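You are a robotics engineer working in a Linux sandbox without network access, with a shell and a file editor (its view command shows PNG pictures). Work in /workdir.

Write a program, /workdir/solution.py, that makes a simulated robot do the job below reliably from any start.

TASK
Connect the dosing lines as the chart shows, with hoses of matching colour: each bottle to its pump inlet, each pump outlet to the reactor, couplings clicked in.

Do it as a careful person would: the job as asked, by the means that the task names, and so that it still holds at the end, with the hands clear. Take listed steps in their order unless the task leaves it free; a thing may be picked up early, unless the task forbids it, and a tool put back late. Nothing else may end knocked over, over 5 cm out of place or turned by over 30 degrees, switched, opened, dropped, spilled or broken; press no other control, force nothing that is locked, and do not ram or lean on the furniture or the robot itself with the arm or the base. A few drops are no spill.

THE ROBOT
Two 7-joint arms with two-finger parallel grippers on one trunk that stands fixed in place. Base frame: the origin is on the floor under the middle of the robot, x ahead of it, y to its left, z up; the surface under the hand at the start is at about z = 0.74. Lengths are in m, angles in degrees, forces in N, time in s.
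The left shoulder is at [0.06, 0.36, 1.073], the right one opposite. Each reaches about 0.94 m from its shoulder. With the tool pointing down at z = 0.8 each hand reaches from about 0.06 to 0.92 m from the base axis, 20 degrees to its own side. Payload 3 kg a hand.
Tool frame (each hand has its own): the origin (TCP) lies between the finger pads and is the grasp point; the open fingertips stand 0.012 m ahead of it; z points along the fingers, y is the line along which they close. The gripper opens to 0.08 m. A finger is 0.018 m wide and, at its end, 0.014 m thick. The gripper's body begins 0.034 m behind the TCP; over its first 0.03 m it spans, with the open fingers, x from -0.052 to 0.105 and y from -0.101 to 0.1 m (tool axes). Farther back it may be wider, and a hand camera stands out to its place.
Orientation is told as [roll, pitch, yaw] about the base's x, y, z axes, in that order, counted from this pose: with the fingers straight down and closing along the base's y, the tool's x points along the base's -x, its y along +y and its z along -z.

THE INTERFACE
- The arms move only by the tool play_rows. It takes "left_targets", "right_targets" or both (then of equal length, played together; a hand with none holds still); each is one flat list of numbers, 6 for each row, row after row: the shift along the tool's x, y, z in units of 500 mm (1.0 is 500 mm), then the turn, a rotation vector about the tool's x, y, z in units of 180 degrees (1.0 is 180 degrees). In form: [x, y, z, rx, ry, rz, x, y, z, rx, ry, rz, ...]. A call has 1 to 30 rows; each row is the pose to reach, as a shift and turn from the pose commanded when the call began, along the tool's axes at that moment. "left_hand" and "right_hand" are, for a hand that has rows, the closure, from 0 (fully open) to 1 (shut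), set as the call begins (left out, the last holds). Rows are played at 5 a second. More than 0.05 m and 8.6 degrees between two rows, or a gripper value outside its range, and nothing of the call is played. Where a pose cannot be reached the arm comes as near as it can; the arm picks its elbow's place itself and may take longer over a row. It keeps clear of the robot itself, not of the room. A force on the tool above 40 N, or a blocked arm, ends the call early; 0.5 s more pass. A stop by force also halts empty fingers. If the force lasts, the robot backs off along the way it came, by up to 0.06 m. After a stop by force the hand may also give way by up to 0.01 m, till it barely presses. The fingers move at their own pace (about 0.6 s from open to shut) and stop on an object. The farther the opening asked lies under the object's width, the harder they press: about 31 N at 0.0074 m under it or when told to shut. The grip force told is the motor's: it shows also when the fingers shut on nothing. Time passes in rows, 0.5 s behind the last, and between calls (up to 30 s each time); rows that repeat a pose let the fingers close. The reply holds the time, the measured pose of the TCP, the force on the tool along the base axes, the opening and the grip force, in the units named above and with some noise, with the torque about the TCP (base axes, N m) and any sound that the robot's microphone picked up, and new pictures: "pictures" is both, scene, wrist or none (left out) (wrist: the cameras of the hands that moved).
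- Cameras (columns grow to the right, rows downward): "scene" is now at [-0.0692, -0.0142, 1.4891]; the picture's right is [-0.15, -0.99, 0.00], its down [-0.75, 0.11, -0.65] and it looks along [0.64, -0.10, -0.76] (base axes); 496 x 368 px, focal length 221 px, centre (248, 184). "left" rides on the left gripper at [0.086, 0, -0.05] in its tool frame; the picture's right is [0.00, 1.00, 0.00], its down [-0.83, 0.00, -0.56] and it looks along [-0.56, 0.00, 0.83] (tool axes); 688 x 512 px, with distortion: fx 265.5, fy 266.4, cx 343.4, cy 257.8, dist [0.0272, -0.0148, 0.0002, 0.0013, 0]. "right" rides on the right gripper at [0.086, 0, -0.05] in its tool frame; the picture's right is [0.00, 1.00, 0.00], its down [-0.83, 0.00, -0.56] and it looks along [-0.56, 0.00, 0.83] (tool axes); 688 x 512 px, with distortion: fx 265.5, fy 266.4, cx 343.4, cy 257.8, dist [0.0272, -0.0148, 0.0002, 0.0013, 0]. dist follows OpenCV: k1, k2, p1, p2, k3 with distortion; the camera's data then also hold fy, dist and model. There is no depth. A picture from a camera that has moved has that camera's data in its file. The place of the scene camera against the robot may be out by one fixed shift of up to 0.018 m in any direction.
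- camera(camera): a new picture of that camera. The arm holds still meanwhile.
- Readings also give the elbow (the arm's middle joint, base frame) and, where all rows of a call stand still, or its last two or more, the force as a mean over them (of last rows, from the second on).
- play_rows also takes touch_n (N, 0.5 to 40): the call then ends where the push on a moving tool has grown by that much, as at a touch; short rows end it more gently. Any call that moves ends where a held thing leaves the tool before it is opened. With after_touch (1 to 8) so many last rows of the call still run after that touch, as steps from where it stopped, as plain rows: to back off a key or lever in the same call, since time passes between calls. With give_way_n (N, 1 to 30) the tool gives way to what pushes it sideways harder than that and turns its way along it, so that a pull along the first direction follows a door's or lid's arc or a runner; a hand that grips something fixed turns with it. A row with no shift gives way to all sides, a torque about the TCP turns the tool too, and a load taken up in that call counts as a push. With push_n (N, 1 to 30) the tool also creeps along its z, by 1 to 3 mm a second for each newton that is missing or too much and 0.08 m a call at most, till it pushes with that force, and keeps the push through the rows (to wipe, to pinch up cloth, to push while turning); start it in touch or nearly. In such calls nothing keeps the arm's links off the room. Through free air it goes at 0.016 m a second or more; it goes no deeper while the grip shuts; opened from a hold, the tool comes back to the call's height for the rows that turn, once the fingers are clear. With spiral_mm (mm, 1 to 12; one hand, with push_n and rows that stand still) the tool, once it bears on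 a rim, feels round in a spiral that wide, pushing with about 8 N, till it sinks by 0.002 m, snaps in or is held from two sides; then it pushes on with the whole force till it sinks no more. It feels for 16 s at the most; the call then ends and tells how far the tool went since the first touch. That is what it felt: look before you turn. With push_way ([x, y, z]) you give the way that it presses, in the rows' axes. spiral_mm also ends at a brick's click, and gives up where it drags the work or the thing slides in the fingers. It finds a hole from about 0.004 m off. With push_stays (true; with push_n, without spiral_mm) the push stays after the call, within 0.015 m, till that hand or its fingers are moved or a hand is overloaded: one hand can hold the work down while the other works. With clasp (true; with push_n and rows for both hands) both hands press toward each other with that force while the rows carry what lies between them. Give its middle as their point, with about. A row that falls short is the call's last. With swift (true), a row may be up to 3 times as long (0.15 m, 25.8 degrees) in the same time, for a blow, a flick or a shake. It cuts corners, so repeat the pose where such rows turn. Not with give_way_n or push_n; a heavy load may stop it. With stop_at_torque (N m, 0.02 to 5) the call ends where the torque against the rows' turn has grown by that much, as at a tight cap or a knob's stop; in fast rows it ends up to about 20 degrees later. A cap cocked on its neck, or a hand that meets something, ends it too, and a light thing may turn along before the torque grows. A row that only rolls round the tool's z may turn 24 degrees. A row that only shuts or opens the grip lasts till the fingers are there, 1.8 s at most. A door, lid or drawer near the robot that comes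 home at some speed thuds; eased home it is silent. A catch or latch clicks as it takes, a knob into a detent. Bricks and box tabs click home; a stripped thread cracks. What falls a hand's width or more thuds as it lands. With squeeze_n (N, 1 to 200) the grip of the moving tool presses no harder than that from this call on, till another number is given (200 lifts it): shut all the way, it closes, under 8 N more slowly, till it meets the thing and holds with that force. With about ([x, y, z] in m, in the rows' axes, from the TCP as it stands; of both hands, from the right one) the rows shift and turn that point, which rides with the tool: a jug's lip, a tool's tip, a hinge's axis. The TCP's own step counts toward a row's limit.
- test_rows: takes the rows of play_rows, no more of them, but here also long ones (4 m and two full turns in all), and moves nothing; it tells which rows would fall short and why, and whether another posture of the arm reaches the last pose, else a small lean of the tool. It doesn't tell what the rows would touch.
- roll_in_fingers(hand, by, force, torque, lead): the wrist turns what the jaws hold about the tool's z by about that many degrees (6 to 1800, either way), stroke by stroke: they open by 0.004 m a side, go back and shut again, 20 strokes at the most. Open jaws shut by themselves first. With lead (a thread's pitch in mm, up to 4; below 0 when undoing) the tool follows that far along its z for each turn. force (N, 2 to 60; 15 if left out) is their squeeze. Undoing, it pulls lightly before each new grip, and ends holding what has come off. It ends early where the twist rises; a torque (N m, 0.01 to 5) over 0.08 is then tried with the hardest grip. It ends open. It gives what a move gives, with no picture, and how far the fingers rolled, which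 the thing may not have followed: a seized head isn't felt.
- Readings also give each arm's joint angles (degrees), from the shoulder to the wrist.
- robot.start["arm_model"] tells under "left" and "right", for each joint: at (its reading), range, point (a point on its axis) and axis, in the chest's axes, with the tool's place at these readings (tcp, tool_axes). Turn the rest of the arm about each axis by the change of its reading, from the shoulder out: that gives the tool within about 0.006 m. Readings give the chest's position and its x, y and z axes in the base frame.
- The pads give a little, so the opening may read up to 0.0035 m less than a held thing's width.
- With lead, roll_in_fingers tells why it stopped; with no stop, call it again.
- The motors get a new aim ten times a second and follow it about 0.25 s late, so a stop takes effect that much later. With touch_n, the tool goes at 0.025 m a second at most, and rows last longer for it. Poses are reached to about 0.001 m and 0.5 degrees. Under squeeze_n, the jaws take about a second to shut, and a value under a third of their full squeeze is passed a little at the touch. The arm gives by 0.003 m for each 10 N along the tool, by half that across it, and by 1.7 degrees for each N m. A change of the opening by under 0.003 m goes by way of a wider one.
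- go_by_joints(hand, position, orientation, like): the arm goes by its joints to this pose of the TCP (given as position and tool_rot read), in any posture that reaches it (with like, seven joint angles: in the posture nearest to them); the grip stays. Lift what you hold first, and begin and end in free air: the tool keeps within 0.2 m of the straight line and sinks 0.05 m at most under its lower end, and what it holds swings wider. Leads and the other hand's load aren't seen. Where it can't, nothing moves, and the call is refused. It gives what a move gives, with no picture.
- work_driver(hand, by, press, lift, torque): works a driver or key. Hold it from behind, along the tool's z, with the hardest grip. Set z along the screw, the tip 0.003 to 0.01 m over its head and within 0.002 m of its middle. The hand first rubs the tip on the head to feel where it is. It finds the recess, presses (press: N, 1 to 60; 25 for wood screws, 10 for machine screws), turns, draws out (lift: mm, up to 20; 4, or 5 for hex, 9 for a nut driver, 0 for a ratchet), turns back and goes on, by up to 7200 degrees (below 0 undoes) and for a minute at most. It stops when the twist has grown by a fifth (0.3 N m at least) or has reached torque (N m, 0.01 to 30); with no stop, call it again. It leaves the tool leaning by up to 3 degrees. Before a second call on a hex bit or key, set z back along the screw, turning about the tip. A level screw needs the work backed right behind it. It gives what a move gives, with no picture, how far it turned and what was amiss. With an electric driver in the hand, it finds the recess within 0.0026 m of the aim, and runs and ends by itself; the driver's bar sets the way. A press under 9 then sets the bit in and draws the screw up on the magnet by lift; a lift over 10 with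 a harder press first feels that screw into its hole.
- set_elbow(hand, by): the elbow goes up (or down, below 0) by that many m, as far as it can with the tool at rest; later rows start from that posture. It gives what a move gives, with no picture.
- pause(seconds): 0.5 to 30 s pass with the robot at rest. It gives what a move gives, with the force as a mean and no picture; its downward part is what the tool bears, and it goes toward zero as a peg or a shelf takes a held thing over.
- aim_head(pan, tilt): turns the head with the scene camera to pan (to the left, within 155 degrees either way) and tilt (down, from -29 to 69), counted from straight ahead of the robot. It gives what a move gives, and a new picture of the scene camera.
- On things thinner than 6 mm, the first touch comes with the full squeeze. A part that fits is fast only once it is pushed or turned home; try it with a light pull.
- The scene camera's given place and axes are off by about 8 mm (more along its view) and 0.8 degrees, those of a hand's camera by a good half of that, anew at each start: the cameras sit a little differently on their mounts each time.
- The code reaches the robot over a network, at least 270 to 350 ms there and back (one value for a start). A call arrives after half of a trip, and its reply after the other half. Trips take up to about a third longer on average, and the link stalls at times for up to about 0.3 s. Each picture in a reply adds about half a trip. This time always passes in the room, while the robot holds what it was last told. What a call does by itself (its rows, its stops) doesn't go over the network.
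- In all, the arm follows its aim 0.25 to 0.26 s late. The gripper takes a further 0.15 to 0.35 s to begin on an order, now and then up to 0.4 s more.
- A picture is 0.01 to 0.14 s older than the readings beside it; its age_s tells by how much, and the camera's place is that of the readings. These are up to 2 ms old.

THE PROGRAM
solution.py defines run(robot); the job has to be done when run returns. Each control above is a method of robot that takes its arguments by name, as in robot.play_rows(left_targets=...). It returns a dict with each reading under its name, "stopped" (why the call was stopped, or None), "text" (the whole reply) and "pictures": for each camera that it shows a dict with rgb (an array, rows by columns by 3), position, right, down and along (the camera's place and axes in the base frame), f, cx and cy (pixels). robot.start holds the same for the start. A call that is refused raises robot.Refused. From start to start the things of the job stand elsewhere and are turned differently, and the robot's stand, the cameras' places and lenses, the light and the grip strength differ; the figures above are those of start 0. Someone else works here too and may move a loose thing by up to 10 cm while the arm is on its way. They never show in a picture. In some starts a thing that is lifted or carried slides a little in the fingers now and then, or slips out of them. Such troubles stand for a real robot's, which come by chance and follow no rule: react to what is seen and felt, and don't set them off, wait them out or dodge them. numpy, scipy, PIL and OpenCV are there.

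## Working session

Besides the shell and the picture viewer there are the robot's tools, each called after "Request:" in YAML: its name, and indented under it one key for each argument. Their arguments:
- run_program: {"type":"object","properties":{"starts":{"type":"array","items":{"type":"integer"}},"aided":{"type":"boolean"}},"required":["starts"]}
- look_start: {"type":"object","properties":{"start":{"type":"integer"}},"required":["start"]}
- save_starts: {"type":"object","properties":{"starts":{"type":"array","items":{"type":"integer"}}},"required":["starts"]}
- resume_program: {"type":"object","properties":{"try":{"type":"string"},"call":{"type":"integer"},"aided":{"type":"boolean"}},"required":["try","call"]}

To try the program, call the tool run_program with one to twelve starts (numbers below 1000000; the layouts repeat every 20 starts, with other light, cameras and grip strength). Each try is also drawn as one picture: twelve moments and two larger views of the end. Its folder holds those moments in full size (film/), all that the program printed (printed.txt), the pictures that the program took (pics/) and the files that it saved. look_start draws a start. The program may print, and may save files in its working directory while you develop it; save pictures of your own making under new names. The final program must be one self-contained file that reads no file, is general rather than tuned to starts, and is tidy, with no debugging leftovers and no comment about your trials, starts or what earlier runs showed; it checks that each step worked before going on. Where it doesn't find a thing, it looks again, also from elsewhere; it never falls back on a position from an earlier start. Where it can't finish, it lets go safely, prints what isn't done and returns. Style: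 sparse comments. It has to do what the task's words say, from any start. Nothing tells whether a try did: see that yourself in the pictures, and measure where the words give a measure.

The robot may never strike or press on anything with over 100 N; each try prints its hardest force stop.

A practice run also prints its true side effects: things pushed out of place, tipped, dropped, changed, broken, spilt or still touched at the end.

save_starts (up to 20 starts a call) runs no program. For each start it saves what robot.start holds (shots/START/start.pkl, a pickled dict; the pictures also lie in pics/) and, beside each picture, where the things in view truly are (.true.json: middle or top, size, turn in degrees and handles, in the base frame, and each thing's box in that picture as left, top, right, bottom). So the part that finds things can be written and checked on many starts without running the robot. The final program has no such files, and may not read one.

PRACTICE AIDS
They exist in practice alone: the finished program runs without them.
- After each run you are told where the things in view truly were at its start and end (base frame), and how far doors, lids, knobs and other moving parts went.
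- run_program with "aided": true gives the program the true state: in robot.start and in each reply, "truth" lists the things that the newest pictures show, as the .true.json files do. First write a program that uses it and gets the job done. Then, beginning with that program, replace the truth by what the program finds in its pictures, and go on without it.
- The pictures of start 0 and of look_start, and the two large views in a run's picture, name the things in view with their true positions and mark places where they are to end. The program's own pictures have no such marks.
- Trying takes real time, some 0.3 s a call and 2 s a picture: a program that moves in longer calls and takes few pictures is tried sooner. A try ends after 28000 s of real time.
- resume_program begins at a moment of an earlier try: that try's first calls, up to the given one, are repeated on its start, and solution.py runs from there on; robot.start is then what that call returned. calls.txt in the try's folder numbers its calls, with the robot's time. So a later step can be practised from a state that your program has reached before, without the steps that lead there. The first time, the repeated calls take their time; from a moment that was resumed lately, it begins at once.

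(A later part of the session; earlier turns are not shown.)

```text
  #348 655.6 work/plug l [ 0.472 -0.07   0.92 ] q[ 98  38 -42 110 140 -16 -90] F[1 0 0] g0.0149   
    held #349 left s 0.0234 out 0.0073 slant 43.9 err [ 0.3 -0.3 -0.9] true tilt 1 q [0.82] seen 0.0071 42.9
  #350 658.3 plug/push_in l [ 0.49  -0.076  0.895] q[ 95  42 -40 107 140 -14 -89] F[-1  1  1] g0.0149   
  #351 662.5 push_in/press l [ 0.49  -0.077  0.875] q[ 97  46 -42 106 140 -12 -85] F[0 1 1] g0.0148 snap SANK [[0.0, -0.0001, -0.0086]]
  #352 664.5 plug/leave l [ 0.49  -0.077  0.875] q[ 97  46 -42 106 140 -12 -85] F[ 0  0 -1] g0.0319   
  #353 666.4 plug/leave l [ 0.442 -0.064  0.925] q[106  36 -47 116 138 -15 -85] F[0 0 0] g0.0319   
  #354 669.4 plug/leave l [ 0.405 -0.     1.135] q[109 -33 -53 132 138 -15 -84] F[-1 -1  1] g0.0319   
  #355 671.2 work/plug r [ 0.573 -0.234  0.922] q[  48   16  -46  131   72   60 -134] F[0 0 0] g0.0153   
    held #356 right s 0.0258 out 0.0089 slant 44.0 err [-0.1  0.7 -1.8] true tilt 2 q [0.58] seen 0.0102 43.3
  #357 673.8 plug/push_in r [ 0.576 -0.214  0.898] q[  48   20  -43  130   76   58 -135] F[ 0  0 -1] g0.0153   
  #358 679.0 push_in/press r [ 0.575 -0.214  0.878] q[  46   23  -41  130   80   59 -139] F[-2  0  1] g0.0153 snap SANK [[-0.0003, -0.0004, -0.0062]]
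  #359 681.0 plug/leave r [ 0.575 -0.214  0.878] q[  46   23  -41  130   80   59 -139] F[0 0 0] g0.0323   
  #360 682.8 plug/leave r [ 0.572 -0.264  0.927] q[  44   15  -46  132   68   61 -134] F[ 1  1 -1] g0.0323   
  #361 685.3 plug/leave r [ 0.56  -0.346  1.144] q[  38  -22  -51  138   68   61 -133] F[ 0  0 -1] g0.0323   
  #362 689.8 home/go~ l [0.379 0.268 1.13 ] q[ 19 -38   4 145 -12  79 -65] F[0 0 0] g0.0319   
  #363 692.8 home/go~ r [ 0.38  -0.333  1.13 ] q[ 15 -42  -1 148 -16  78 -72] F[1 0 0] g0.0323   
wall 02:53:32

start 4: the program ran to its end; ended at 709 s after 396 calls; force stops 0; side effects: none; picture: runs/019_start4/film.png
truly, at the start (base frame, m): red hose middle [0.293, 0.249, 0.75]; red coupling middle [0.296, 0.429, 0.754], turned 133.0 degrees; red coupling middle [0.289, 0.069, 0.754], turned 131.0 degrees; yellow hose middle [0.34, 0.248, 0.75]; yellow coupling middle [0.343, 0.428, 0.754], turned 133.0 degrees; yellow coupling middle [0.336, 0.068, 0.754], turned 131.0 degrees; blue hose middle [0.387, 0.247, 0.75]; blue coupling middle [0.39, 0.427, 0.754], turned 133.0 degrees; blue coupling middle [0.383, 0.067, 0.754], turned 131.0 degrees; yellow hose middle [0.303, -0.205, 0.75]; yellow coupling middle [0.303, -0.025, 0.754], turned 135.0 degrees; yellow coupling middle [0.303, -0.385, 0.754], turned 132.0 degrees; blue hose middle [0.35, -0.205, 0.75]; blue coupling middle [0.35, -0.025, 0.754], turned 135.0 degrees; blue coupling middle [0.35, -0.385, 0.754], turned 132.0 degrees; red hose middle [0.397, -0.205, 0.75]
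truly, at the end (base frame, m): red hose middle [0.537, -0.121, 0.952]; red coupling middle [0.485, -0.059, 0.859], turned -39.0 degrees; red coupling middle [0.562, -0.186, 0.859], turned -76.0 degrees; yellow hose middle [0.341, 0.248, 0.75]; yellow coupling middle [0.343, 0.428, 0.754], turned 156.0 degrees; yellow coupling middle [0.336, 0.068, 0.754], turned 151.0 degrees; blue hose middle [0.574, 0.103, 0.919]; blue coupling middle [0.476, 0.152, 0.86], turned -100.0 degrees; blue coupling middle [0.594, 0.03, 0.86], turned -156.0 degrees; yellow hose middle [0.596, 0.091, 0.948]; yellow coupling middle [0.54, 0.03, 0.859], turned -143.0 degrees; blue hose middle [0.549, -0.109, 0.95]; blue coupling middle [0.593, -0.06, 0.859], turned -39.0 degrees; blue coupling middle [0.505, -0.186, 0.859], turned -91.0 degrees; red hose middle [0.54, 0.068, 0.943]; red coupling middle [0.538, 0.151, 0.86], turned -93.0 degrees
0.0081 slant 43.7 err [ 0.1 -0.  -1.3] true tilt 1 q [0.73] seen 0.0095 42.9
  #377 662.6 work/carry l [ 0.417 -0.102  0.933] q[ 110   22  -58  131  110   29 -113] F[-1  0  0] g0.0150 r [ 0.42  -0.267  1.055] q[ 38 -42 -38 162  25  44 -92] F[0 0 0] g0.0157   
    held #378 left s 0.0237 out 0.0082 slant 44.2 err [ 0.   0.3 -0.7] true tilt 1 q [0.68] seen 0.0086 43.7
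    held #379 right s 0.0256 out 0.0081 slant 43.7 err [ 0.7 -0.2 -0.7] true tilt 2 q [0.62] seen 0.0101 42.4
  #380 666.4 work/carry l [ 0.45  -0.035  0.922] q[ 115   31  -61  129  138    6 -104] F[0 0 0] g0.0150 r [ 0.558 -0.234  1.007] q[  71   -3  -67  135   54   54 -118] F[0 0 0] g0.0157   
  #381 667.6 work/plug l [ 0.462 -0.042  0.921] q[ 111   32  -58  126  136    6 -102] F[-1  1  0] g0.0150   
    held #382 left s 0.0241 out 0.0082 slant 44.2 err [ 0.1  0.3 -1. ] true tilt 1 q [0.72] seen 0.0094 43.5
  #383 670.6 plug/push_in l [ 0.478 -0.054  0.896] q[107  38 -54 122 136   9 -99] F[ 0  1 -1] g0.0150   
  #384 676.1 push_in/press l [ 0.478 -0.056  0.876] q[107  42 -54 121 136   8 -99] F[ 0 -2  1] g0.0150 snap SANK [[-0.0008, -0.0017, -0.0089]]
  #385 678.3 plug/leave l [ 0.477 -0.055  0.877] q[107  42 -53 121 136   8 -99] F[0 0 2] g0.0316   
  #386 680.3 plug/leave l [ 0.438 -0.026  0.924] q[ 120   31  -65  132  140    8 -104] F[ 0 -1  0] g0.0316   
  #387 683.0 plug/leave l [0.391 0.039 1.141] q[ 164   72 -109  154  123   24  -73] F[0 1 1] g0.0316   
  #388 684.9 work/plug r [ 0.561 -0.215  0.923] q[  65   19  -61  133   76   62 -133] F[0 1 0] g0.0157   
    held #389 right s 0.0254 out 0.0081 slant 43.7 err [-0.3 -0.6 -1.2] true tilt 1 q [0.65] seen 0.0094 43.5
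  #390 687.8 plug/push_in r [ 0.56  -0.193  0.898] q[  64   23  -56  133   82   61 -136] F[0 0 0] g0.0157   
  #391 692.2 push_in/press r [ 0.561 -0.194  0.877] q[  60   26  -54  132   86   62 -139] F[0 0 0] g0.0157 snap SANK [[0.0, -0.0003, -0.0088]]
  #392 694.5 plug/leave r [ 0.561 -0.194  0.877] q[  60   26  -54  132   86   62 -139] F[-1  0  0] g0.0314   
  #393 696.4 plug/leave r [ 0.558 -0.244  0.928] q[  61   16  -61  134   73   62 -134] F[0 0 0] g0.0314   
  #394 699.0 plug/leave r [ 0.547 -0.327  1.146] q[  51  -28  -64  141   74   63 -135] F[0 0 0] g0.0314   
  #395 705.2 home/go~ l [0.38  0.285 1.13 ] q[ 18 -39   3 146 -12  79 -67] F[0 0 1] g0.0316   
  #396 708.5 home/go~ r [ 0.38  -0.314  1.13 ] q[ 17 -41   0 147 -15  79 -70] F[ 0  0 -1] g0.0314   
Not done: the yellow line on the right of the pump.
wall 02:54:45

start 5: the program ran to its end; ended at 711 s after 448 calls; force stops 0; side effects: none; picture: runs/019_start5/film.png
truly, at the start (base frame, m): red hose middle [0.298, 0.207, 0.75]; red coupling middle [0.304, 0.387, 0.754], turned 133.0 degrees; red coupling middle [0.292, 0.027, 0.754], turned 130.0 degrees; yellow hose middle [0.345, 0.205, 0.75]; yellow coupling middle [0.351, 0.385, 0.754], turned 133.0 degrees; yellow coupling middle [0.339, 0.026, 0.754], turned 130.0 degrees; blue hose middle [0.392, 0.204, 0.75]; blue coupling middle [0.398, 0.384, 0.754], turned 133.0 degrees; blue coupling middle [0.386, 0.024, 0.754], turned 130.0 degrees; yellow hose middle [0.3, -0.287, 0.75]; yellow coupling middle [0.297, -0.107, 0.754], turned 136.0 degrees; yellow coupling middle [0.303, -0.467, 0.754], turned 133.0 degrees; blue hose middle [0.347, -0.286, 0.75]; blue coupling middle [0.344, -0.106, 0.754], turned 136.0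 degrees; blue coupling middle [0.35, -0.466, 0.754], turned 133.0 degrees; red hose middle [0.394, -0.286, 0.75]
truly, at the end (base frame, m): red hose middle [0.298, 0.207, 0.75]; red coupling middle [0.304, 0.387, 0.754], turned -166.0 degrees; red coupling middle [0.292, 0.027, 0.754], turned -167.0 degrees; yellow hose middle [0.345, 0.205, 0.75]; yellow coupling middle [0.351, 0.385, 0.754], turned -166.0 degrees; yellow coupling middle [0.339, 0.026, 0.754], turned -167.0 degrees; blue hose middle [0.571, 0.089, 0.918]; blue coupling middle [0.473, 0.135, 0.86], turned -103.0 degrees; blue coupling middle [0.593, 0.015, 0.859], turned -146.0 degrees; yellow hose middle [0.598, 0.071, 0.945]; yellow coupling middle [0.597, 0.135, 0.86], turned -130.0 degrees; yellow coupling middle [0.539, 0.015, 0.859], turned -143.0 degrees; blue hose middle [0.549, -0.126, 0.951]; blue coupling middle [0.593, -0.075, 0.859], turned -38.0 degrees; blue coupling middle [0.506, -0.202, 0.859], turned -92.0 degrees; red hose middle [0.524, 0.061, 0.952]
.38 0.27 1.13] q[ 18 -38   4 145 -12  79 -65] F[0 0 1] g0.0318   
  #403 657.0 go/rise r [0.294 0.112 1.11 ] q[ 37 -13  24 130  16  50 -35] F[ 0 -1  0] g0.0277   
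  #404 659.0 home/go~ r [ 0.38 -0.33  1.13] q[ 16 -42  -2 148 -16  78 -71] F[1 0 0] g0.0277   
    pick #413 [([0.31, 0.394], 77), ([0.29, 0.02], 77), ([0.291, 0.03], 35)] ('right', array([0.2904, 0.0196, 0.75  ]), (0.06, 15))
  #414 667.9 work/pick l [0.451 0.513 1.149] q[  11  -28  -27  132  -13   74 -100] F[0 0 0] g0.0318 r [0.295 0.113 0.876] q[ 41  14  21 141   8  14 -35] F[0 1 1] g0.0277   
the hose no longer lies where it was seen
  #416 670.4 home/go~ l [0.38 0.27 1.13] q[ 18 -38   4 145 -12  79 -65] F[0 0 0] g0.0318   
  #417 672.9 go/rise r [0.294 0.11  1.111] q[ 38 -13  22 130  15  50 -37] F[0 0 0] g0.0277   
  #418 674.9 home/go~ r [ 0.381 -0.33   1.13 ] q[ 16 -42  -2 148 -16  78 -72] F[-1  0  0] g0.0277   
    pick #427 [([0.31, 0.394], 77), ([0.29, 0.019], 77), ([0.293, 0.028], 35)] ('right', array([0.2896, 0.0194, 0.75  ]), (0.06, 15))
  #428 684.0 work/pick l [0.45  0.513 1.151] q[  11  -28  -27  132  -13   74 -100] F[ 1 -1  1] g0.0318 r [0.294 0.113 0.876] q[ 41  13  22 141   7  14 -35] F[-1  0  1] g0.0277   
the hose no longer lies where it was seen
  #430 686.5 home/go~ l [0.38  0.271 1.13 ] q[ 19 -38   4 145 -12  79 -65] F[0 0 0] g0.0318   
  #431 689.0 go/rise r [0.295 0.112 1.109] q[ 38 -13  23 130  16  50 -38] F[0 0 0] g0.0277   
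  #432 691.2 home/go~ r [ 0.38 -0.33  1.13] q[ 16 -42  -2 148 -16  78 -71] F[ 1 -1  0] g0.0277   
    pick #441 [([0.308, 0.393], 77), ([0.29, 0.019], 77), ([0.291, 0.028], 35)] ('right', array([0.2899, 0.0193, 0.75  ]), (0.06, 15))
  #442 700.0 work/pick l [0.449 0.512 1.149] q[ 12 -29 -28 133 -14  74 -99] F[ 0 -1  0] g0.0318 r [0.295 0.111 0.876] q[ 41  13  22 141   8  13 -34] F[ 1 -1  0] g0.0277   
the hose no longer lies where it was seen
  #444 702.3 connect/put_down l [0.449 0.512 1.149] q[ 12 -29 -28 133 -14  74 -99] F[ 0 -1  0] g0.0318   
  #445 704.2 connect/put_down r [0.295 0.111 0.876] q[ 41  13  22 141   8  13 -34] F[ 0  0 -1] g0.0318   
  #446 706.9 put_down/rise r [0.295 0.113 1.13 ] q[ 38 -14  23 127  15  53 -36] F[0 0 1] g0.0318   
  #447 708.9 home/go~ l [0.38 0.27 1.13] q[ 19 -38   4 145 -12  79 -65] F[0 0 0] g0.0318   
  #448 710.9 home/go~ r [ 0.38 -0.33  1.13] q[ 16 -42  -2 148 -16  78 -71] F[ 0  1 -1] g0.0318   
Not done: the yellow line on the right of the pump.
Not done: the red line on the right of the pump.
wall 02:52:48

start 6: the program ran to its end; ended at 632 s after 353 calls; force stops 1, the hardest at 40 N; side effects: none; picture: runs/019_start6/film.png
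truly, at the start (base frame, m): red hose middle [0.303, 0.195, 0.75]; red coupling middle [0.303, 0.375, 0.754], turned 135.0 degrees; red coupling middle [0.303, 0.015, 0.754], turned 132.0 degrees; yellow hose middle [0.35, 0.195, 0.75]; yellow coupling middle [0.35, 0.375, 0.754], turned 135.0 degrees; yellow coupling middle [0.35, 0.015, 0.754], turned 132.0 degrees; blue hose middle [0.397, 0.195, 0.75]; blue coupling middle [0.397, 0.375, 0.754], turned 135.0 degrees; blue coupling middle [0.397, 0.015, 0.754], turned 132.0 degrees; yellow hose middle [0.294, -0.269, 0.75]; yellow coupling middle [0.3, -0.089, 0.754], turned 133.0 degrees; yellow coupling middle [0.287, -0.449, 0.754], turned 130.0 degrees; blue hose middle [0.34, -0.27, 0.75]; blue coupling middle [0.347, -0.09, 0.754], turned 133.0 degrees; blue coupling middle [0.334, -0.45, 0.754], turned 130.0 degrees; red hose middle [0.387, -0.272, 0.75]
truly, at the end (base frame, m): red hose middle [0.541, -0.132, 0.951]; red coupling middle [0.485, -0.075, 0.859], turned -17.0 degrees; red coupling middle [0.564, -0.201, 0.859], turned -93.0 degrees; yellow hose middle [0.351, 0.195, 0.75]; yellow coupling middle [0.35, 0.375, 0.754], turned 170.0 degrees; yellow coupling middle [0.35, 0.015, 0.754], turned 148.0 degrees; blue hose middle [0.572, 0.09, 0.917]; blue coupling middle [0.473, 0.135, 0.86], turned -100.0 degrees; blue coupling middle [0.593, 0.015, 0.859], turned -147.0 degrees; yellow hose middle [0.591, 0.075, 0.95]; yellow coupling middle [0.597, 0.135, 0.86], turned -106.0 degrees; yellow coupling middle [0.539, 0.015, 0.859], turned -141.0 degrees; blue hose middle [0.551, -0.125, 0.95]; blue coupling middle [0.593, -0.075, 0.859], turned -35.0 degrees; blue coupling middle [0.507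, -0.202, 0.859], turned -90.0 degrees; red hose middle [0.524, 0.062, 0.952]
eld #333 right s 0.0280 out 0.0087 slant 43.9 err [ 0.1 -3.1 -1.9] true tilt 3 q [0.79] seen 0.0116 43.2
  #334 587.0 work/carry l [ 0.419 -0.118  0.932] q[ 112   26  -60  129  110   32 -110] F[0 0 0] g0.0144 r [ 0.418 -0.283  1.056] q[ 36 -43 -40 161  24  47 -93] F[ 0 -1  0] g0.0147   
    held #335 left s 0.0256 out 0.0077 slant 44.0 err [-0.   0.  -1.6] true tilt 1 q [0.89] seen 0.0074 44.2
    held #336 right s 0.0281 out 0.0087 slant 43.9 err [-0.1 -2.3 -1.6] true tilt 4 q [0.76] seen 0.0116 43.5
  #337 590.7 work/carry l [ 0.442 -0.064  0.923] q[106  36 -46 116 135 -16 -81] F[0 0 0] g0.0145 r [ 0.561 -0.251  1.011] q[  72   -3  -70  134   52   56 -118] F[ 0 -1  0] g0.0147   
  #338 591.9 work/plug l [ 0.459 -0.068  0.923] q[102  36 -43 114 133 -15 -82] F[0 0 0] g0.0145   
    held #339 left s 0.0253 out 0.0077 slant 44.0 err [ 0.6 -1.4 -1.5] true tilt 1 q [0.88] seen 0.0086 43.1
  #340 594.5 plug/push_in l [ 0.478 -0.072  0.896] q[ 98  41 -41 110 133 -13 -80] F[0 1 0] g0.0145   
  #341 598.6 push_in/press l [ 0.478 -0.073  0.877] q[100  46 -44 111 134 -10 -77] F[ 0 -1  1] g0.0144 snap SANK [[-0.0003, -0.0001, -0.0085]]
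  #342 600.4 plug/leave l [ 0.478 -0.073  0.877] q[100  46 -44 111 134 -10 -77] F[0 0 0] g0.0313   
  #343 602.2 plug/leave l [ 0.431 -0.06   0.926] q[109  35 -47 119 132 -16 -77] F[ 1 -1 -1] g0.0313   
  #344 605.2 plug/leave l [0.394 0.006 1.138] q[109 -38 -50 136 128 -16 -72] F[0 0 0] g0.0313   
  #345 607.0 work/plug r [ 0.562 -0.229  0.925] q[  65   19  -63  133   76   64 -134] F[0 0 0] g0.0147   
    held #346 right s 0.0281 out 0.0087 slant 43.9 err [ 0.5 -1.9 -2.1] true tilt 3 q [0.69] seen 0.0101 44.2
  #347 609.5 plug/push_in r [ 0.562 -0.21   0.9  ] q[  63   23  -58  132   81   63 -136] F[1 0 0] g0.0147   
  #348 617.7 push_in/press r [ 0.564 -0.212  0.878] q[  58   27  -54  131   84   65 -140] F[0 0 0] g0.0146 snap SANK [[0.0015, -0.0015, -0.0138]]
  #349 619.7 plug/leave r [ 0.564 -0.212  0.878] q[  58   27  -54  131   84   65 -140] F[0 1 0] g0.0326   
  #350 621.7 plug/leave r [ 0.56 -0.26  0.93] q[  61   17  -63  134   72   64 -136] F[ 1 -1  0] g0.0326   
  #351 624.1 plug/leave r [ 0.552 -0.347  1.146] q[  51  -25  -67  139   74   68 -136] F[-1  0  0] g0.0326   
  #352 628.4 home/go~ l [0.38  0.271 1.13 ] q[ 19 -38   4 145 -12  79 -65] F[-1  0  1] g0.0313   
  #353 631.5 home/go~ r [ 0.38 -0.33  1.13] q[ 16 -42  -2 148 -16  78 -72] F[ 0 -1  0] g0.0326   
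Not done: the yellow line on the right of the pump.
wall 02:51:43

start 7: the program ran to its end; ended at 696 s after 368 calls; force stops 1, the hardest at 40 N; side effects: none; picture: runs/019_start7/film.png
truly, at the start (base frame, m): red hose middle [0.297, 0.059, 0.75]; red coupling middle [0.302, 0.239, 0.754], turned 133.0 degrees; red coupling middle [0.292, -0.121, 0.754], turned 131.0 degrees; yellow hose middle [0.344, 0.058, 0.75]; yellow coupling middle [0.349, 0.238, 0.754], turned 133.0 degrees; yellow coupling middle [0.339, -0.122, 0.754], turned 131.0 degrees; blue hose middle [0.391, 0.057, 0.75]; blue coupling middle [0.396, 0.237, 0.754], turned 133.0 degrees; blue coupling middle [0.386, -0.123, 0.754], turned 131.0 degrees; yellow hose middle [0.289, -0.398, 0.75]; yellow coupling middle [0.282, -0.218, 0.754], turned 137.0 degrees; yellow coupling middle [0.296, -0.578, 0.754], turned 135.0 degrees; blue hose middle [0.336, -0.396, 0.75]; blue coupling middle [0.329, -0.217, 0.754], turned 137.0 degrees; blue coupling middle [0.343, -0.576, 0.754], turned 135.0 degrees; red hose middle [0.383, -0.395, 0.75]
truly, at the end (base frame, m): red hose middle [0.537, -0.293, 0.946]; red coupling middle [0.482, -0.248, 0.86], turned -13.0 degrees; red coupling middle [0.562, -0.375, 0.859], turned -92.0 degrees; yellow hose middle [0.583, -0.096, 0.952]; yellow coupling middle [0.593, -0.037, 0.86], turned -100.0 degrees; yellow coupling middle [0.536, -0.158, 0.859], turned -140.0 degrees; blue hose middle [0.568, -0.084, 0.921]; blue coupling middle [0.469, -0.038, 0.86], turned -103.0 degrees; blue coupling middle [0.59, -0.158, 0.859], turned -146.0 degrees; yellow hose middle [0.289, -0.398, 0.75]; yellow coupling middle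 [0.282, -0.218, 0.754], turned -162.0 degrees; yellow coupling middle [0.296, -0.578, 0.754], turned -162.0 degrees; blue hose middle [0.594, -0.319, 0.909]; blue coupling middle [0.59, -0.248, 0.859], turned -24.0 degrees; blue coupling middle [0.505, -0.375, 0.859], turned -36.0 degrees; red hose middle [0.516, -0.11, 0.953]
 g0.0152   
    held #348 left s 0.0276 out 0.0129 slant 43.6 err [ 0.6  0.4 -1.3] true tilt 4 q [0.83] seen 0.0129 43.6
  #349 639.3 work/carry l [ 0.412 -0.285  0.937] q[ 81  34 -18 102  86  14 -86] F[0 0 0] g0.0152 r [ 0.413 -0.456  1.052] q[ 36 -51 -65 149  -1  64 -95] F[-1  0  0] g0.0149   
    held #350 left s 0.0273 out 0.0129 slant 43.6 err [ 0.8  1.1 -1.6] true tilt 4 q [0.77] seen 0.0128 42.9
    held #351 right s 0.0250 out 0.0088 slant 43.9 err [-0.2 -0.1 -1.4] true tilt 1 q [0.81] seen 0.0089 43.2
  #352 643.4 work/carry l [ 0.436 -0.235  0.925] q[124  68 -69 108  56  22  23] F[0 0 0] g0.0152 r [ 0.558 -0.422  1.007] q[ 78 -41 -92 130   4  56 -99] F[0 0 0] g0.0149   
  #353 644.6 work/plug l [ 0.45  -0.24   0.923] q[121  68 -68 105  57  22  21] F[0 0 0] g0.0152   
    held #354 left s 0.0276 out 0.0129 slant 43.6 err [-0.3  0.4 -1.3] true tilt 4 q [0.7] seen 0.0132 42.9
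  #355 647.5 plug/push_in l [ 0.471 -0.246  0.9  ] q[116  71 -65 101  58  21  21] F[-1  0 -1] g0.0152   
  #356 664.3 push_in/press l [ 0.467 -0.245  0.876] q[116  72 -63 102  56  16  24] F[2 0 1] g0.0148 snap SANK [[-0.004, 0.0017, -0.0162]]
  #357 666.4 plug/leave l [ 0.467 -0.245  0.876] q[116  72 -63 102  56  16  24] F[-1  0  0] g0.0317   
  #358 668.2 plug/leave l [ 0.422 -0.23   0.93 ] q[126  65 -68 111  53  20  24] F[0 1 0] g0.0317   
  #359 670.7 plug/leave l [ 0.386 -0.174  1.142] q[150  54 -95 126  54  21  24] F[0 0 0] g0.0317   
  #360 672.8 work/plug r [ 0.56  -0.403  0.922] q[  88  -45 -104  133    0   45 -102] F[0 0 0] g0.0148   
    held #361 right s 0.0251 out 0.0088 slant 43.9 err [ 0.3  0.  -1.5] true tilt 0 q [0.79] seen 0.0088 43.6
  #362 675.7 plug/push_in r [ 0.561 -0.383  0.896] q[  93  -46 -108  134   -1   40 -101] F[0 0 0] g0.0148   
  #363 681.5 push_in/press r [ 0.561 -0.384  0.877] q[  94  -49 -110  134   -2   39 -102] F[0 1 0] g0.0148 snap SANK [[-0.0001, -0.0006, -0.0061]]
  #364 683.5 plug/leave r [ 0.561 -0.384  0.877] q[  94  -49 -110  134   -2   39 -102] F[0 1 0] g0.0317   
  #365 685.5 plug/leave r [ 0.556 -0.435  0.926] q[  85  -46 -104  131   -2   49 -103] F[ 0 -1  0] g0.0317   
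  #366 688.0 plug/leave r [ 0.546 -0.514  1.15 ] q[  51  -49  -70  132    0   49 -104] F[0 0 0] g0.0317   
  #367 693.4 home/go~ l [0.38  0.098 1.13 ] q[ 23 -20  19 129  -5  80 -49] F[1 0 0] g0.0317   
  #368 696.2 home/go~ r [ 0.38  -0.502  1.13 ] q[ -4 -42 -11 149 -23  71 -95] F[-1  1  0] g0.0317   
Not done: the yellow line on the right of the pump.
wall 02:53:15

start 8: the program ran to its end; ended at 711 s after 446 calls; force stops 0; side effects: none; picture: runs/019_start8/film.png
truly, at the start (base frame, m): red hose middle [0.289, 0.058, 0.75]; red coupling middle [0.291, 0.238, 0.754], turned 134.0 degrees; red coupling middle [0.288, -0.122, 0.754], turned 132.0 degrees; yellow hose middle [0.336, 0.057, 0.75]; yellow coupling middle [0.338, 0.237, 0.754], turned 134.0 degrees; yellow coupling middle [0.335, -0.123, 0.754], turned 132.0 degrees; blue hose middle [0.383, 0.057, 0.75]; blue coupling middle [0.385, 0.237, 0.754], turned 134.0 degrees; blue coupling middle [0.382, -0.123, 0.754], turned 132.0 degrees; yellow hose middle [0.291, -0.414, 0.75]; yellow coupling middle [0.293, -0.234, 0.754], turned 134.0 degrees; blue hose middle [0.338, -0.415, 0.75]; blue coupling middle [0.34, -0.235, 0.754], turned 134.0 degrees; red hose middle [0.385, -0.415, 0.75]; red coupling middle [0.387, -0.235, 0.754], turned 134.0 degrees; red coupling middle [0.382, -0.595, 0.754], turned 131.0 degrees
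truly, at the end (base frame, m): red hose middle [0.537, -0.269, 0.949]; red coupling middle [0.488, -0.222, 0.859], turned -32.0 degrees; red coupling middle [0.568, -0.348, 0.859], turned -91.0 degrees; yellow hose middle [0.592, -0.07, 0.95]; yellow coupling middle [0.597, -0.01, 0.86], turned -97.0 degrees; yellow coupling middle [0.54, -0.132, 0.859], turned -140.0 degrees; blue hose middle [0.573, -0.055, 0.915]; blue coupling middle [0.472, -0.012, 0.86], turned -86.0 degrees; blue coupling middle [0.594, -0.131, 0.859], turned -144.0 degrees; yellow hose middle [0.291, -0.414, 0.75]; yellow coupling middle [0.293, -0.234, 0.754], turned 149.0 degrees; yellow coupling middle [0.288, -0.594, 0.754], turned 36.0 degrees; blue hose middle [0.548, -0.274, 0.948]; blue coupling middle [0.596, -0.22, 0.859], turned -35.0 degrees; blue coupling middle [0.511, -0.349, 0.859], turned -91.0 degrees; red hose middle [0.524, -0.086, 0.952]
0155   
    held #426 left s 0.0273 out 0.0115 slant 44.2 err [ 0.3  1.1 -1.1] true tilt 4 q [0.73] seen 0.0115 44.2
  #427 668.5 work/carry l [ 0.417 -0.26   0.933] q[ 97  37 -38 106 100  23 -92] F[0 0 0] g0.0155 r [ 0.418 -0.429  1.051] q[ 36 -50 -63 152   1  61 -93] F[ 0  0 -1] g0.0150   
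    held #428 left s 0.0271 out 0.0115 slant 44.2 err [-0.2  1.2 -1.1] true tilt 4 q [0.65] seen 0.0122 43.4
    held #429 right s 0.0236 out 0.0083 slant 43.9 err [ 0.2 -0.2 -1.8] true tilt 0 q [0.76] seen 0.0087 43.2
  #430 672.5 work/carry l [ 0.443 -0.211  0.927] q[124  67 -69 112  61  19  16] F[0 0 0] g0.0155 r [ 0.565 -0.396  1.006] q[ 81 -38 -92 130   7  53 -99] F[ 0  1 -1] g0.0150   
  #431 673.7 work/plug l [ 0.456 -0.212  0.924] q[122  67 -68 110  61  19  17] F[0 0 1] g0.0155   
    held #432 left s 0.0274 out 0.0115 slant 44.2 err [-0.4  0.7 -1. ] true tilt 4 q [0.67] seen 0.0117 44.1
  #433 676.4 plug/push_in l [ 0.477 -0.22   0.9  ] q[117  70 -65 105  63  18  15] F[-1  0  0] g0.0155   
  #434 680.9 push_in/press l [ 0.476 -0.219  0.879] q[116  71 -63 105  63  15  16] F[0 0 0] g0.0155 snap SANK [[-0.0002, 0.0003, -0.0127]]
  #435 682.8 plug/leave l [ 0.476 -0.219  0.879] q[116  71 -63 105  63  15  16] F[0 0 0] g0.0322   
  #436 684.6 plug/leave l [ 0.429 -0.206  0.929] q[127  65 -69 114  60  18  18] F[0 0 0] g0.0322   
  #437 687.1 plug/leave l [ 0.391 -0.148  1.142] q[151  56 -96 130  60  19  17] F[0 0 0] g0.0322   
  #438 688.9 work/plug r [ 0.563 -0.374  0.921] q[  92  -42 -104  134    3   42 -102] F[0 0 0] g0.0150   
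    held #439 right s 0.0236 out 0.0083 slant 43.9 err [-0.3 -0.2 -0.8] true tilt 0 q [0.76] seen 0.0091 42.6
  #440 691.7 plug/push_in r [ 0.569 -0.357  0.896] q[  97  -45 -108  134    2   37 -102] F[ 0 -1 -1] g0.0150   
  #441 696.4 push_in/press r [ 0.568 -0.357  0.875] q[  99  -48 -111  134    1   36 -103] F[1 0 1] g0.0150 snap SANK [[-0.0014, 0.0001, -0.0126]]
  #442 698.4 plug/leave r [ 0.568 -0.357  0.875] q[  99  -48 -111  134    1   36 -103] F[ 0  0 -1] g0.0320   
  #443 700.3 plug/leave r [ 0.562 -0.404  0.925] q[  89  -44 -104  132    2   45 -102] F[1 0 1] g0.0320   
  #444 702.8 plug/leave r [ 0.55  -0.484  1.144] q[  53  -50  -69  135    4   45 -105] F[-1 -1  0] g0.0320   
  #445 708.0 home/go~ l [0.38  0.125 1.131] q[ 22 -24  17 132  -5  80 -51] F[0 0 0] g0.0322   
  #446 710.6 home/go~ r [ 0.38  -0.476  1.13 ] q[  6 -44 -15 149 -26  75 -87] F[0 0 0] g0.0320   
Not done: the yellow line on the right of the pump.
wall 02:53:26

start 9: the program ran to its end; ended at 668 s after 389 calls; force stops 0; side effects: none; picture: runs/019_start9/film.png
truly, at the start (base frame, m): red hose middle [0.287, 0.247, 0.75]; red coupling middle [0.283, 0.427, 0.754], turned 136.0 degrees; red coupling middle [0.291, 0.067, 0.754], turned 134.0 degrees; yellow hose middle [0.334, 0.248, 0.75]; yellow coupling middle [0.33, 0.428, 0.754], turned 136.0 degrees; yellow coupling middle [0.338, 0.068, 0.754], turned 134.0 degrees; blue hose middle [0.381, 0.249, 0.75]; blue coupling middle [0.377, 0.429, 0.754], turned 136.0 degrees; blue coupling middle [0.385, 0.069, 0.754], turned 134.0 degrees; yellow hose middle [0.303, -0.205, 0.75]; yellow coupling middle [0.303, -0.025, 0.754], turned 135.0 degrees; yellow coupling middle [0.303, -0.385, 0.754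], turned 132.0 degrees; blue hose middle [0.35, -0.205, 0.75]; blue coupling middle [0.35, -0.025, 0.754], turned 135.0 degrees; blue coupling middle [0.35, -0.385, 0.754], turned 132.0 degrees; red hose middle [0.397, -0.205, 0.75]
truly, at the end (base frame, m): red hose middle [0.516, 0.117, 0.954]; red coupling middle [0.535, 0.185, 0.86], turned -88.0 degrees; red coupling middle [0.485, 0.065, 0.859], turned -122.0 degrees; yellow hose middle [0.334, 0.248, 0.75]; yellow coupling middle [0.33, 0.428, 0.754], turned 143.0 degrees; yellow coupling middle [0.338, 0.068, 0.754], turned 135.0 degrees; blue hose middle [0.546, -0.068, 0.948]; blue coupling middle [0.593, -0.025, 0.859], turned -41.0 degrees; blue coupling middle [0.506, -0.151, 0.859], turned -90.0 degrees; yellow hose middle [0.531, -0.052, 0.956]; yellow coupling middle [0.539, -0.025, 0.859], turned -76.0 degrees; yellow coupling middle [0.535, -0.102, 0.859], turned -53.0 degrees; blue hose middle [0.573, 0.141, 0.92]; blue coupling middle [0.473, 0.185, 0.86], turned -88.0 degrees; blue coupling middle [0.593, 0.065, 0.859], turned -151.0 degrees; red hose middle [0.531, -0.103, 0.949]
  held #369 right s 0.0272 out 0.0086 slant 43.7 err [-0.5 -0.8 -2. ] true tilt 1 q [0.65] seen 0.0092 43.4
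  #370 616.2 work/carry l [0.417 0.272 1.053] q[ 42 -47 -45 163  16  43 -86] F[ 0 -1 -1] g0.0147 r [0.416 0.107 0.936] q[  99   17  -45  130  106   23 -113] F[1 1 0] g0.0153   
    held #371 left s 0.0238 out 0.0075 slant 43.7 err [ 0.   1.1 -2.1] true tilt 1 q [0.64] seen 0.0074 44.1
    held #372 right s 0.0270 out 0.0086 slant 43.7 err [-0.3 -0.4 -1.3] true tilt 1 q [0.62] seen 0.0084 43.8
  #373 619.4 work/carry l [0.53  0.233 1.008] q[  81  -26  -75  143   30   39 -102] F[-1 -1  0] g0.0147 r [0.45  0.04  0.922] q[ 108   27  -54  126  146    3 -116] F[0 0 0] g0.0153   
  #374 620.6 work/plug r [0.462 0.049 0.925] q[ 103   27  -50  123  143    1 -113] F[0 0 0] g0.0153   
    held #375 right s 0.0276 out 0.0086 slant 43.7 err [-0.3 -0.8 -2. ] true tilt 1 q [0.7] seen 0.0091 43.5
  #376 623.1 plug/push_in r [0.478 0.059 0.9  ] q[  98   32  -46  120  142    4 -111] F[ 0 -1  0] g0.0153   
  #377 627.9 push_in/press r [0.477 0.06  0.879] q[ 100   36  -48  120  143    7 -112] F[0 1 0] g0.0153 snap SANK [[-0.0001, 0.0006, -0.0094]]
  #378 629.9 plug/leave r [0.477 0.06  0.879] q[ 100   36  -48  120  143    7 -112] F[ 1 -1  3] g0.0322   
  #379 631.7 plug/leave r [0.436 0.032 0.928] q[ 114   26  -59  129  144    3 -113] F[0 0 0] g0.0322   
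  #380 635.1 plug/leave r [ 0.409 -0.049  1.155] q[  96  -51  -52  145  141    4 -108] F[1 1 0] g0.0322   
  #381 636.9 work/plug l [0.531 0.213 0.92 ] q[ 108  -29 -100  144   34   27 -110] F[-1  0  0] g0.0147   
    held #382 left s 0.0230 out 0.0075 slant 43.7 err [-0.   0.5 -1.9] true tilt 1 q [0.74] seen 0.0084 42.7
  #383 639.4 plug/push_in l [0.535 0.193 0.896] q[ 116  -33 -106  143   32   22 -110] F[0 0 1] g0.0147   
  #384 654.2 push_in/press l [0.535 0.193 0.876] q[ 119  -37 -110  142   28   20 -110] F[1 0 1] g0.0147 snap SANK [[-0.0004, 0.0, -0.006]]
  #385 656.2 plug/leave l [0.536 0.193 0.876] q[ 119  -37 -110  142   28   21 -110] F[ 0  0 -1] g0.0315   
  #386 658.0 plug/leave l [0.528 0.243 0.926] q[ 100  -29  -97  144   30   30 -110] F[0 0 1] g0.0315   
  #387 660.4 plug/leave l [0.522 0.336 1.153] q[  57  -57  -62  151   33   31 -112] F[1 1 0] g0.0315   
  #388 663.1 home/go~ l [0.38 0.32 1.13] q[ 16 -41   0 148 -15  78 -71] F[ 0  1 -1] g0.0315   
  #389 667.7 home/go~ r [ 0.38 -0.28  1.13] q[ 18 -38   3 145 -12  79 -66] F[0 0 0] g0.0322   
Not done: the yellow line on the left of the pump.
wall 02:52:38

start 10: the program ran to its end; ended at 711 s after 365 calls; force stops 0; side effects: none; picture: runs/019_start10/film.png
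truly, at the start (base frame, m): red hose middle [0.301, 0.095, 0.75]; red coupling middle [0.295, 0.274, 0.754], turned 137.0 degrees; red coupling middle [0.308, -0.085, 0.754], turned 134.0 degrees; yellow hose middle [0.348, 0.096, 0.75]; yellow coupling middle [0.342, 0.276, 0.754], turned 137.0 degrees; yellow coupling middle [0.355, -0.084, 0.754], turned 134.0 degrees; blue hose middle [0.395, 0.098, 0.75]; blue coupling middle [0.389, 0.278, 0.754], turned 137.0 degrees; blue coupling middle [0.402, -0.082, 0.754], turned 134.0 degrees; yellow hose middle [0.303, -0.355, 0.75]; yellow coupling middle [0.303, -0.175, 0.754], turned 135.0 degrees; yellow coupling middle [0.303, -0.535, 0.754], turned 132.0 degrees; blue hose middle [0.35, -0.355, 0.75]; blue coupling middle [0.35, -0.175, 0.754], turned 135.0 degrees; blue coupling middle [0.35, -0.535, 0.754], turned 132.0 degrees; red hose middle [0.397, -0.355, 0.75]
truly, at the end (base frame, m): red hose middle [0.537, -0.235, 0.952]; red coupling middle [0.49, -0.169, 0.859], turned -23.0 degrees; red coupling middle [0.568, -0.297, 0.859], turned -93.0 degrees; yellow hose middle [0.597, -0.018, 0.95]; yellow coupling middle [0.604, 0.04, 0.86], turned -100.0 degrees; yellow coupling middle [0.545, -0.08, 0.859], turned -140.0 degrees; blue hose middle [0.578, -0.006, 0.922]; blue coupling middle [0.48, 0.041, 0.86], turned -103.0 degrees; blue coupling middle [0.599, -0.08, 0.859], turned -150.0 degrees; yellow hose middle [0.538, -0.194, 0.956]; yellow coupling middle [0.544, -0.169, 0.859], turned -60.0 degrees; yellow coupling middle [0.54, -0.247, 0.859], turned -53.0 degrees; blue hose middle [0.547, -0.216, 0.949]; blue coupling middle [0.598, -0.17, 0.859], turned -37.0 degrees; blue coupling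 middle [0.511, -0.296, 0.859], turned -81.0 degrees; red hose middle [0.528, -0.032, 0.953]
402 -0.082  1.128] q[ 70 -14 -19 137  46  25 -69] F[0 0 0] g0.0147 r [ 0.399 -0.221  1.073] q[ 31 -44 -22 164  36  44 -90] F[1 0 1] g0.0142   
  #346 669.4 work/carry l [ 0.423 -0.211  0.934] q[  74   26  -14  112   98   13 -103] F[0 0 0] g0.0147 r [ 0.423 -0.38   1.056] q[  22  -37  -42  154   23   59 -106] F[0 0 0] g0.0142   
    held #347 left s 0.0245 out 0.0078 slant 44.0 err [ 0.2  0.4 -2. ] true tilt 1 q [0.69] seen 0.0065 44.6
    held #348 right s 0.0275 out 0.0126 slant 43.3 err [ 0.6  0.9 -0.8] true tilt 3 q [0.59] seen 0.0135 42.6
  #349 673.3 work/carry l [ 0.448 -0.154  0.922] q[ 89  40 -27  96 136 -24 -91] F[-1 -1  1] g0.0147 r [ 0.563 -0.348  1.01 ] q[  43    2  -55  130   50   66 -126] F[ 0 -1  0] g0.0142   
  #350 674.6 work/plug l [ 0.466 -0.158  0.921] q[ 84  41 -24  93 136 -25 -93] F[1 0 0] g0.0147   
    held #351 left s 0.0244 out 0.0078 slant 44.0 err [ 0.7  0.1 -1.4] true tilt 1 q [0.77] seen 0.0084 42.8
  #352 677.3 plug/push_in l [ 0.484 -0.167  0.896] q[ 81  46 -21  88 135 -24 -92] F[0 0 0] g0.0147   
  #353 681.5 push_in/press l [ 0.483 -0.166  0.876] q[ 84  49 -24  89 133 -22 -88] F[0 0 1] g0.0147 snap SANK [[-0.0005, 0.0, -0.008]]
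  #354 683.5 plug/leave l [ 0.483 -0.166  0.876] q[ 84  49 -24  89 133 -22 -88] F[ 0 -1  0] g0.0316   
  #355 685.4 plug/leave l [ 0.437 -0.149  0.926] q[ 91  38 -27 100 132 -24 -86] F[ 0 -1  0] g0.0316   
  #356 688.0 plug/leave l [ 0.4   -0.09   1.139] q[ 98  -2 -33 116 134 -24 -88] F[0 0 0] g0.0316   
  #357 690.0 work/plug r [ 0.565 -0.329  0.925] q[  40   15  -50  131   64   65 -138] F[ 1  0 -1] g0.0142   
    held #358 right s 0.0278 out 0.0126 slant 43.3 err [ 0.8  0.7 -0.9] true tilt 3 q [0.67] seen 0.0127 42.6
  #359 692.7 plug/push_in r [ 0.568 -0.308  0.899] q[  41   20  -48  131   70   64 -140] F[ 1  0 -1] g0.0142   
  #360 697.2 push_in/press r [ 0.568 -0.308  0.879] q[  38   23  -46  130   72   67 -143] F[ 0  1 -1] g0.0142 snap SANK [[0.0001, -0.0001, -0.0087]]
  #361 699.3 plug/leave r [ 0.568 -0.308  0.879] q[  38   23  -46  130   72   67 -143] F[0 0 0] g0.0326   
  #362 701.2 plug/leave r [ 0.564 -0.358  0.93 ] q[  37   16  -51  130   62   68 -138] F[ 1  0 -1] g0.0326   
  #363 703.7 plug/leave r [ 0.551 -0.441  1.148] q[  31  -20  -56  134   61   67 -138] F[0 1 0] g0.0326   
  #364 708.0 home/go~ l [0.38  0.176 1.13 ] q[ 22 -29  12 138  -7  79 -56] F[ 0  0 -1] g0.0316   
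  #365 711.0 home/go~ r [ 0.38  -0.424  1.131] q[  2 -44  -4 150 -19  75 -86] F[0 0 0] g0.0326   
wall 02:54:20

start 12: the program ran to its end; ended at 614 s after 336 calls; force stops 0; side effects: none; picture: runs/019_start12/film.png
truly, at the start (base frame, m): red hose middle [0.303, 0.247, 0.75]; red coupling middle [0.3, 0.427, 0.754], turned 135.0 degrees; red coupling middle [0.305, 0.067, 0.754], turned 133.0 degrees; yellow hose middle [0.35, 0.248, 0.75]; yellow coupling middle [0.347, 0.428, 0.754], turned 135.0 degrees; yellow coupling middle [0.352, 0.068, 0.754], turned 133.0 degrees; blue hose middle [0.397, 0.248, 0.75]; blue coupling middle [0.394, 0.428, 0.754], turned 135.0 degrees; blue coupling middle [0.399, 0.068, 0.754], turned 133.0 degrees; yellow hose middle [0.3, -0.209, 0.75]; yellow coupling middle [0.296, -0.029, 0.754], turned 136.0 degrees; yellow coupling middle [0.305, -0.389, 0.754], turned 134.0 degrees; blue hose middle [0.347, -0.208, 0.75]; blue coupling middle [0.343, -0.028, 0.754], turned 136.0 degrees; blue coupling middle [0.352, -0.388, 0.754], turned 134.0 degrees; red hose middle [0.394, -0.207, 0.75]
truly, at the end (base frame, m): red hose middle [0.521, 0.113, 0.953]; red coupling middle [0.535, 0.185, 0.86], turned -89.0 degrees; red coupling middle [0.485, 0.065, 0.859], turned -128.0 degrees; yellow hose middle [0.35, 0.248, 0.75]; yellow coupling middle [0.347, 0.428, 0.754], turned 115.0 degrees; yellow coupling middle [0.352, 0.068, 0.754], turned 125.0 degrees; blue hose middle [0.551, -0.073, 0.949]; blue coupling middle [0.593, -0.025, 0.859], turned -36.0 degrees; blue coupling middle [0.506, -0.152, 0.859], turned -90.0 degrees; yellow hose middle [0.538, -0.055, 0.957]; yellow coupling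 middle [0.539, -0.024, 0.86], turned -37.0 degrees; yellow coupling middle [0.535, -0.102, 0.859], turned -54.0 degrees; blue hose middle [0.572, 0.139, 0.918]; blue coupling middle [0.473, 0.186, 0.86], turned -102.0 degrees; blue coupling middle [0.593, 0.065, 0.859], turned -156.0 degrees; red hose middle [0.536, -0.094, 0.95]
    held #316 right s 0.0258 out 0.0088 slant 43.9 err [ 0.  -0.3 -1.3] true tilt 2 q [0.74] seen 0.0095 42.5
  #317 572.0 work/carry l [0.417 0.272 1.054] q[ 44 -48 -47 162  13  43 -84] F[0 0 0] g0.0151 r [0.417 0.106 0.934] q[ 100   18  -46  130  108   24 -114] F[0 0 1] g0.0154   
    held #318 left s 0.0254 out 0.0078 slant 43.7 err [ 0.3 -1.3 -1.1] true tilt 1 q [0.79] seen 0.0072 43.2
    held #319 right s 0.0256 out 0.0088 slant 43.9 err [ 0.4 -0.3 -1.2] true tilt 2 q [0.72] seen 0.0095 42.7
  #320 575.2 work/carry l [0.531 0.231 1.009] q[ 83 -29 -77 143  24  38 -98] F[ 0  0 -1] g0.0151 r [0.448 0.04  0.922] q[ 109   28  -55  126  144    3 -113] F[ 0 -1  0] g0.0154   
  #321 576.4 work/plug r [0.461 0.048 0.922] q[ 105   28  -52  124  141    3 -111] F[ 0 -1  0] g0.0154   
    held #322 right s 0.0259 out 0.0088 slant 43.9 err [-0.6 -0.2 -1.4] true tilt 2 q [0.66] seen 0.0093 43.1
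  #323 578.9 plug/push_in r [0.478 0.06  0.898] q[ 101   34  -48  120  140    5 -108] F[ 0 -1  0] g0.0154   
  #324 584.0 push_in/press r [0.477 0.061 0.877] q[ 103   39  -50  120  142    7 -109] F[-1  1  0] g0.0154 snap SANK [[-0.0004, 0.001, -0.0095]]
  #325 586.0 plug/leave r [0.477 0.06  0.878] q[ 103   39  -50  120  142    7 -109] F[ 0 -2  2] g0.0315   
  #326 587.9 plug/leave r [0.437 0.032 0.927] q[ 115   26  -60  129  144    4 -113] F[0 0 1] g0.0315   
  #327 591.3 plug/leave r [ 0.41  -0.048  1.159] q[  96  -51  -52  145  142    5 -109] F[-1  1  0] g0.0315   
  #328 593.1 work/plug l [0.532 0.213 0.924] q[ 106  -32  -98  144   26   25 -105] F[0 0 0] g0.0151   
    held #329 left s 0.0255 out 0.0078 slant 43.7 err [ 0.2  0.2 -2. ] true tilt 1 q [0.8] seen 0.0083 43.0
  #330 595.7 plug/push_in l [0.534 0.192 0.899] q[ 114  -36 -104  144   26   20 -105] F[-1  0  0] g0.0151   
  #331 600.1 push_in/press l [0.535 0.192 0.878] q[ 117  -39 -108  143   25   18 -107] F[0 0 0] g0.0147 snap SANK [[0.0007, 0.0001, -0.0086]]
  #332 602.0 plug/leave l [0.535 0.192 0.878] q[ 117  -39 -108  143   25   18 -107] F[0 0 0] g0.0322   
  #333 603.7 plug/leave l [0.53  0.243 0.928] q[  99  -33  -96  145   24   28 -105] F[0 0 0] g0.0322   
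  #334 606.2 plug/leave l [0.521 0.333 1.156] q[  58  -58  -62  151   27   29 -107] F[0 0 0] g0.0322   
  #335 608.9 home/go~ l [0.38 0.32 1.13] q[ 16 -41  -1 147 -15  78 -71] F[0 0 0] g0.0322   
  #336 613.5 home/go~ r [ 0.38 -0.28  1.13] q[ 18 -38   3 145 -12  79 -66] F[0 0 0] g0.0315   
Not done: the yellow line on the left of the pump.
wall 02:50:27

start 14: the program ran to its end; ended at 681 s after 460 calls; force stops 0; side effects: none; picture: runs/019_start14/film.png
truly, at the start (base frame, m): red hose middle [0.291, 0.1, 0.75]; red coupling middle [0.283, 0.28, 0.754], turned 137.0 degrees; red coupling middle [0.299, -0.08, 0.754], turned 135.0 degrees; yellow hose middle [0.338, 0.102, 0.75]; yellow coupling middle [0.33, 0.282, 0.754], turned 137.0 degrees; yellow coupling middle [0.346, -0.078, 0.754], turned 135.0 degrees; blue hose middle [0.385, 0.104, 0.75]; blue coupling middle [0.377, 0.284, 0.754], turned 137.0 degrees; blue coupling middle [0.393, -0.075, 0.754], turned 135.0 degrees; yellow hose middle [0.297, -0.38, 0.75]; yellow coupling middle [0.293, -0.2, 0.754], turned 136.0 degrees; yellow coupling middle [0.3, -0.56, 0.754], turned 133.0 degrees; blue hose middle [0.344, -0.379, 0.75]; blue coupling middle [0.34, -0.199, 0.754], turned 136.0 degrees; blue coupling middle [0.347, -0.559, 0.754], turned 133.0 degrees; red hose middle [0.391, -0.378, 0.75]
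truly, at the end (base frame, m): red hose middle [0.538, -0.262, 0.951]; red coupling middle [0.482, -0.196, 0.86], turned -41.0 degrees; red coupling middle [0.561, -0.322, 0.859], turned -85.0 degrees; yellow hose middle [0.588, -0.041, 0.95]; yellow coupling middle [0.537, -0.106, 0.859], turned -132.0 degrees; blue hose middle [0.385, 0.104, 0.75]; blue coupling middle [0.377, 0.284, 0.754], turned 166.0 degrees; blue coupling middle [0.393, -0.075, 0.754], turned 84.0 degrees; yellow hose middle [0.297, -0.38, 0.75]; yellow coupling middle [0.293, -0.2, 0.754], turned -163.0 degrees; yellow coupling middle [0.3, -0.56, 0.754], turned -164.0 degrees; blue hose middle [0.344, -0.379, 0.75]; blue coupling middle [0.34, -0.199, 0.754], turned -163.0 degrees; blue coupling middle [0.347, -0.559, 0.754], turned -164.0 degrees; red hose middle [0.534, -0.073, 0.941]; red coupling middle [0.533, 0.015, 0.86], turned -94.0 degrees
#441 637.1 work/carry l [ 0.414 -0.237  0.933] q[  71   28   -8  109   95   10 -100] F[0 1 0] g0.0149 r [ 0.416 -0.404  1.054] q[  20  -36  -44  153   22   62 -108] F[0 0 1] g0.0154   
    held #442 left s 0.0240 out 0.0088 slant 44.1 err [ 0.3 -0.3 -1.2] true tilt 1 q [0.56] seen 0.0089 44.1
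    held #443 right s 0.0242 out 0.0080 slant 44.0 err [-0.2 -1.2 -1.1] true tilt 1 q [0.67] seen 0.0098 43.1
  #444 641.4 work/carry l [ 0.446 -0.171  0.921] q[ 89  36 -27 102 133 -12 -99] F[1 1 0] g0.0149 r [ 0.557 -0.37   1.007] q[  42    3  -58  130   50   69 -128] F[0 1 0] g0.0154   
  #445 642.8 work/plug l [ 0.459 -0.179  0.92 ] q[  83   38  -22   98  131  -15 -100] F[0 0 1] g0.0149   
    held #446 left s 0.0244 out 0.0088 slant 44.1 err [ 0.8 -0.8 -2.1] true tilt 0 q [0.62] seen 0.0086 43.2
  #447 645.5 plug/push_in l [ 0.476 -0.19   0.896] q[ 80  42 -20  94 129 -13 -99] F[0 1 1] g0.0149   
  #448 650.4 push_in/press l [ 0.475 -0.192  0.876] q[ 81  46 -20  92 126 -15 -98] F[ 2 -1  1] g0.0150 snap SANK [[-0.0009, -0.0018, -0.0094]]
  #449 652.4 plug/leave l [ 0.474 -0.192  0.876] q[ 81  46 -20  92 126 -15 -98] F[1 0 3] g0.0319   
  #450 655.0 plug/leave l [ 0.436 -0.161  0.925] q[ 95  35 -33 106 130 -10 -95] F[ 0  0 -1] g0.0319   
  #451 657.4 plug/leave l [ 0.402 -0.091  1.136] q[ 98  -9 -35 125 123 -10 -86] F[ 0 -1  0] g0.0319   
  #452 659.3 work/plug r [ 0.558 -0.35   0.921] q[  39   16  -52  131   64   68 -140] F[ 0  0 -1] g0.0154   
    held #453 right s 0.0251 out 0.0080 slant 44.0 err [ 0.5 -0.1 -2. ] true tilt 2 q [0.6] seen 0.0088 44.0
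  #454 661.9 plug/push_in r [ 0.562 -0.329  0.897] q[  40   21  -50  131   69   67 -142] F[1 0 0] g0.0154   
  #455 667.0 push_in/press r [ 0.561 -0.33   0.876] q[  37   24  -48  131   72   68 -146] F[0 1 1] g0.0153 snap SANK [[-0.0001, -0.0002, -0.0062]]
  #456 669.1 plug/leave r [ 0.561 -0.33   0.876] q[  37   24  -48  131   72   68 -146] F[0 1 1] g0.0325   
  #457 670.9 plug/leave r [ 0.556 -0.38   0.927] q[  36   17  -53  130   62   70 -141] F[0 0 0] g0.0325   
  #458 673.3 plug/leave r [ 0.545 -0.463  1.145] q[  30  -19  -59  133   62   70 -141] F[0 0 0] g0.0325   
  #459 677.4 home/go~ l [0.38 0.15 1.13] q[ 23 -26  13 135  -6  80 -53] F[0 0 0] g0.0319   
  #460 680.4 home/go~ r [ 0.38  -0.451  1.13 ] q[  5 -44 -11 150 -23  75 -86] F[0 0 0] g0.0325   
Not done: the blue line on the left of the pump.
Not done: the blue line on the right of the pump.
Not done: the yellow line on the right of the pump.
wall 02:50:18
```

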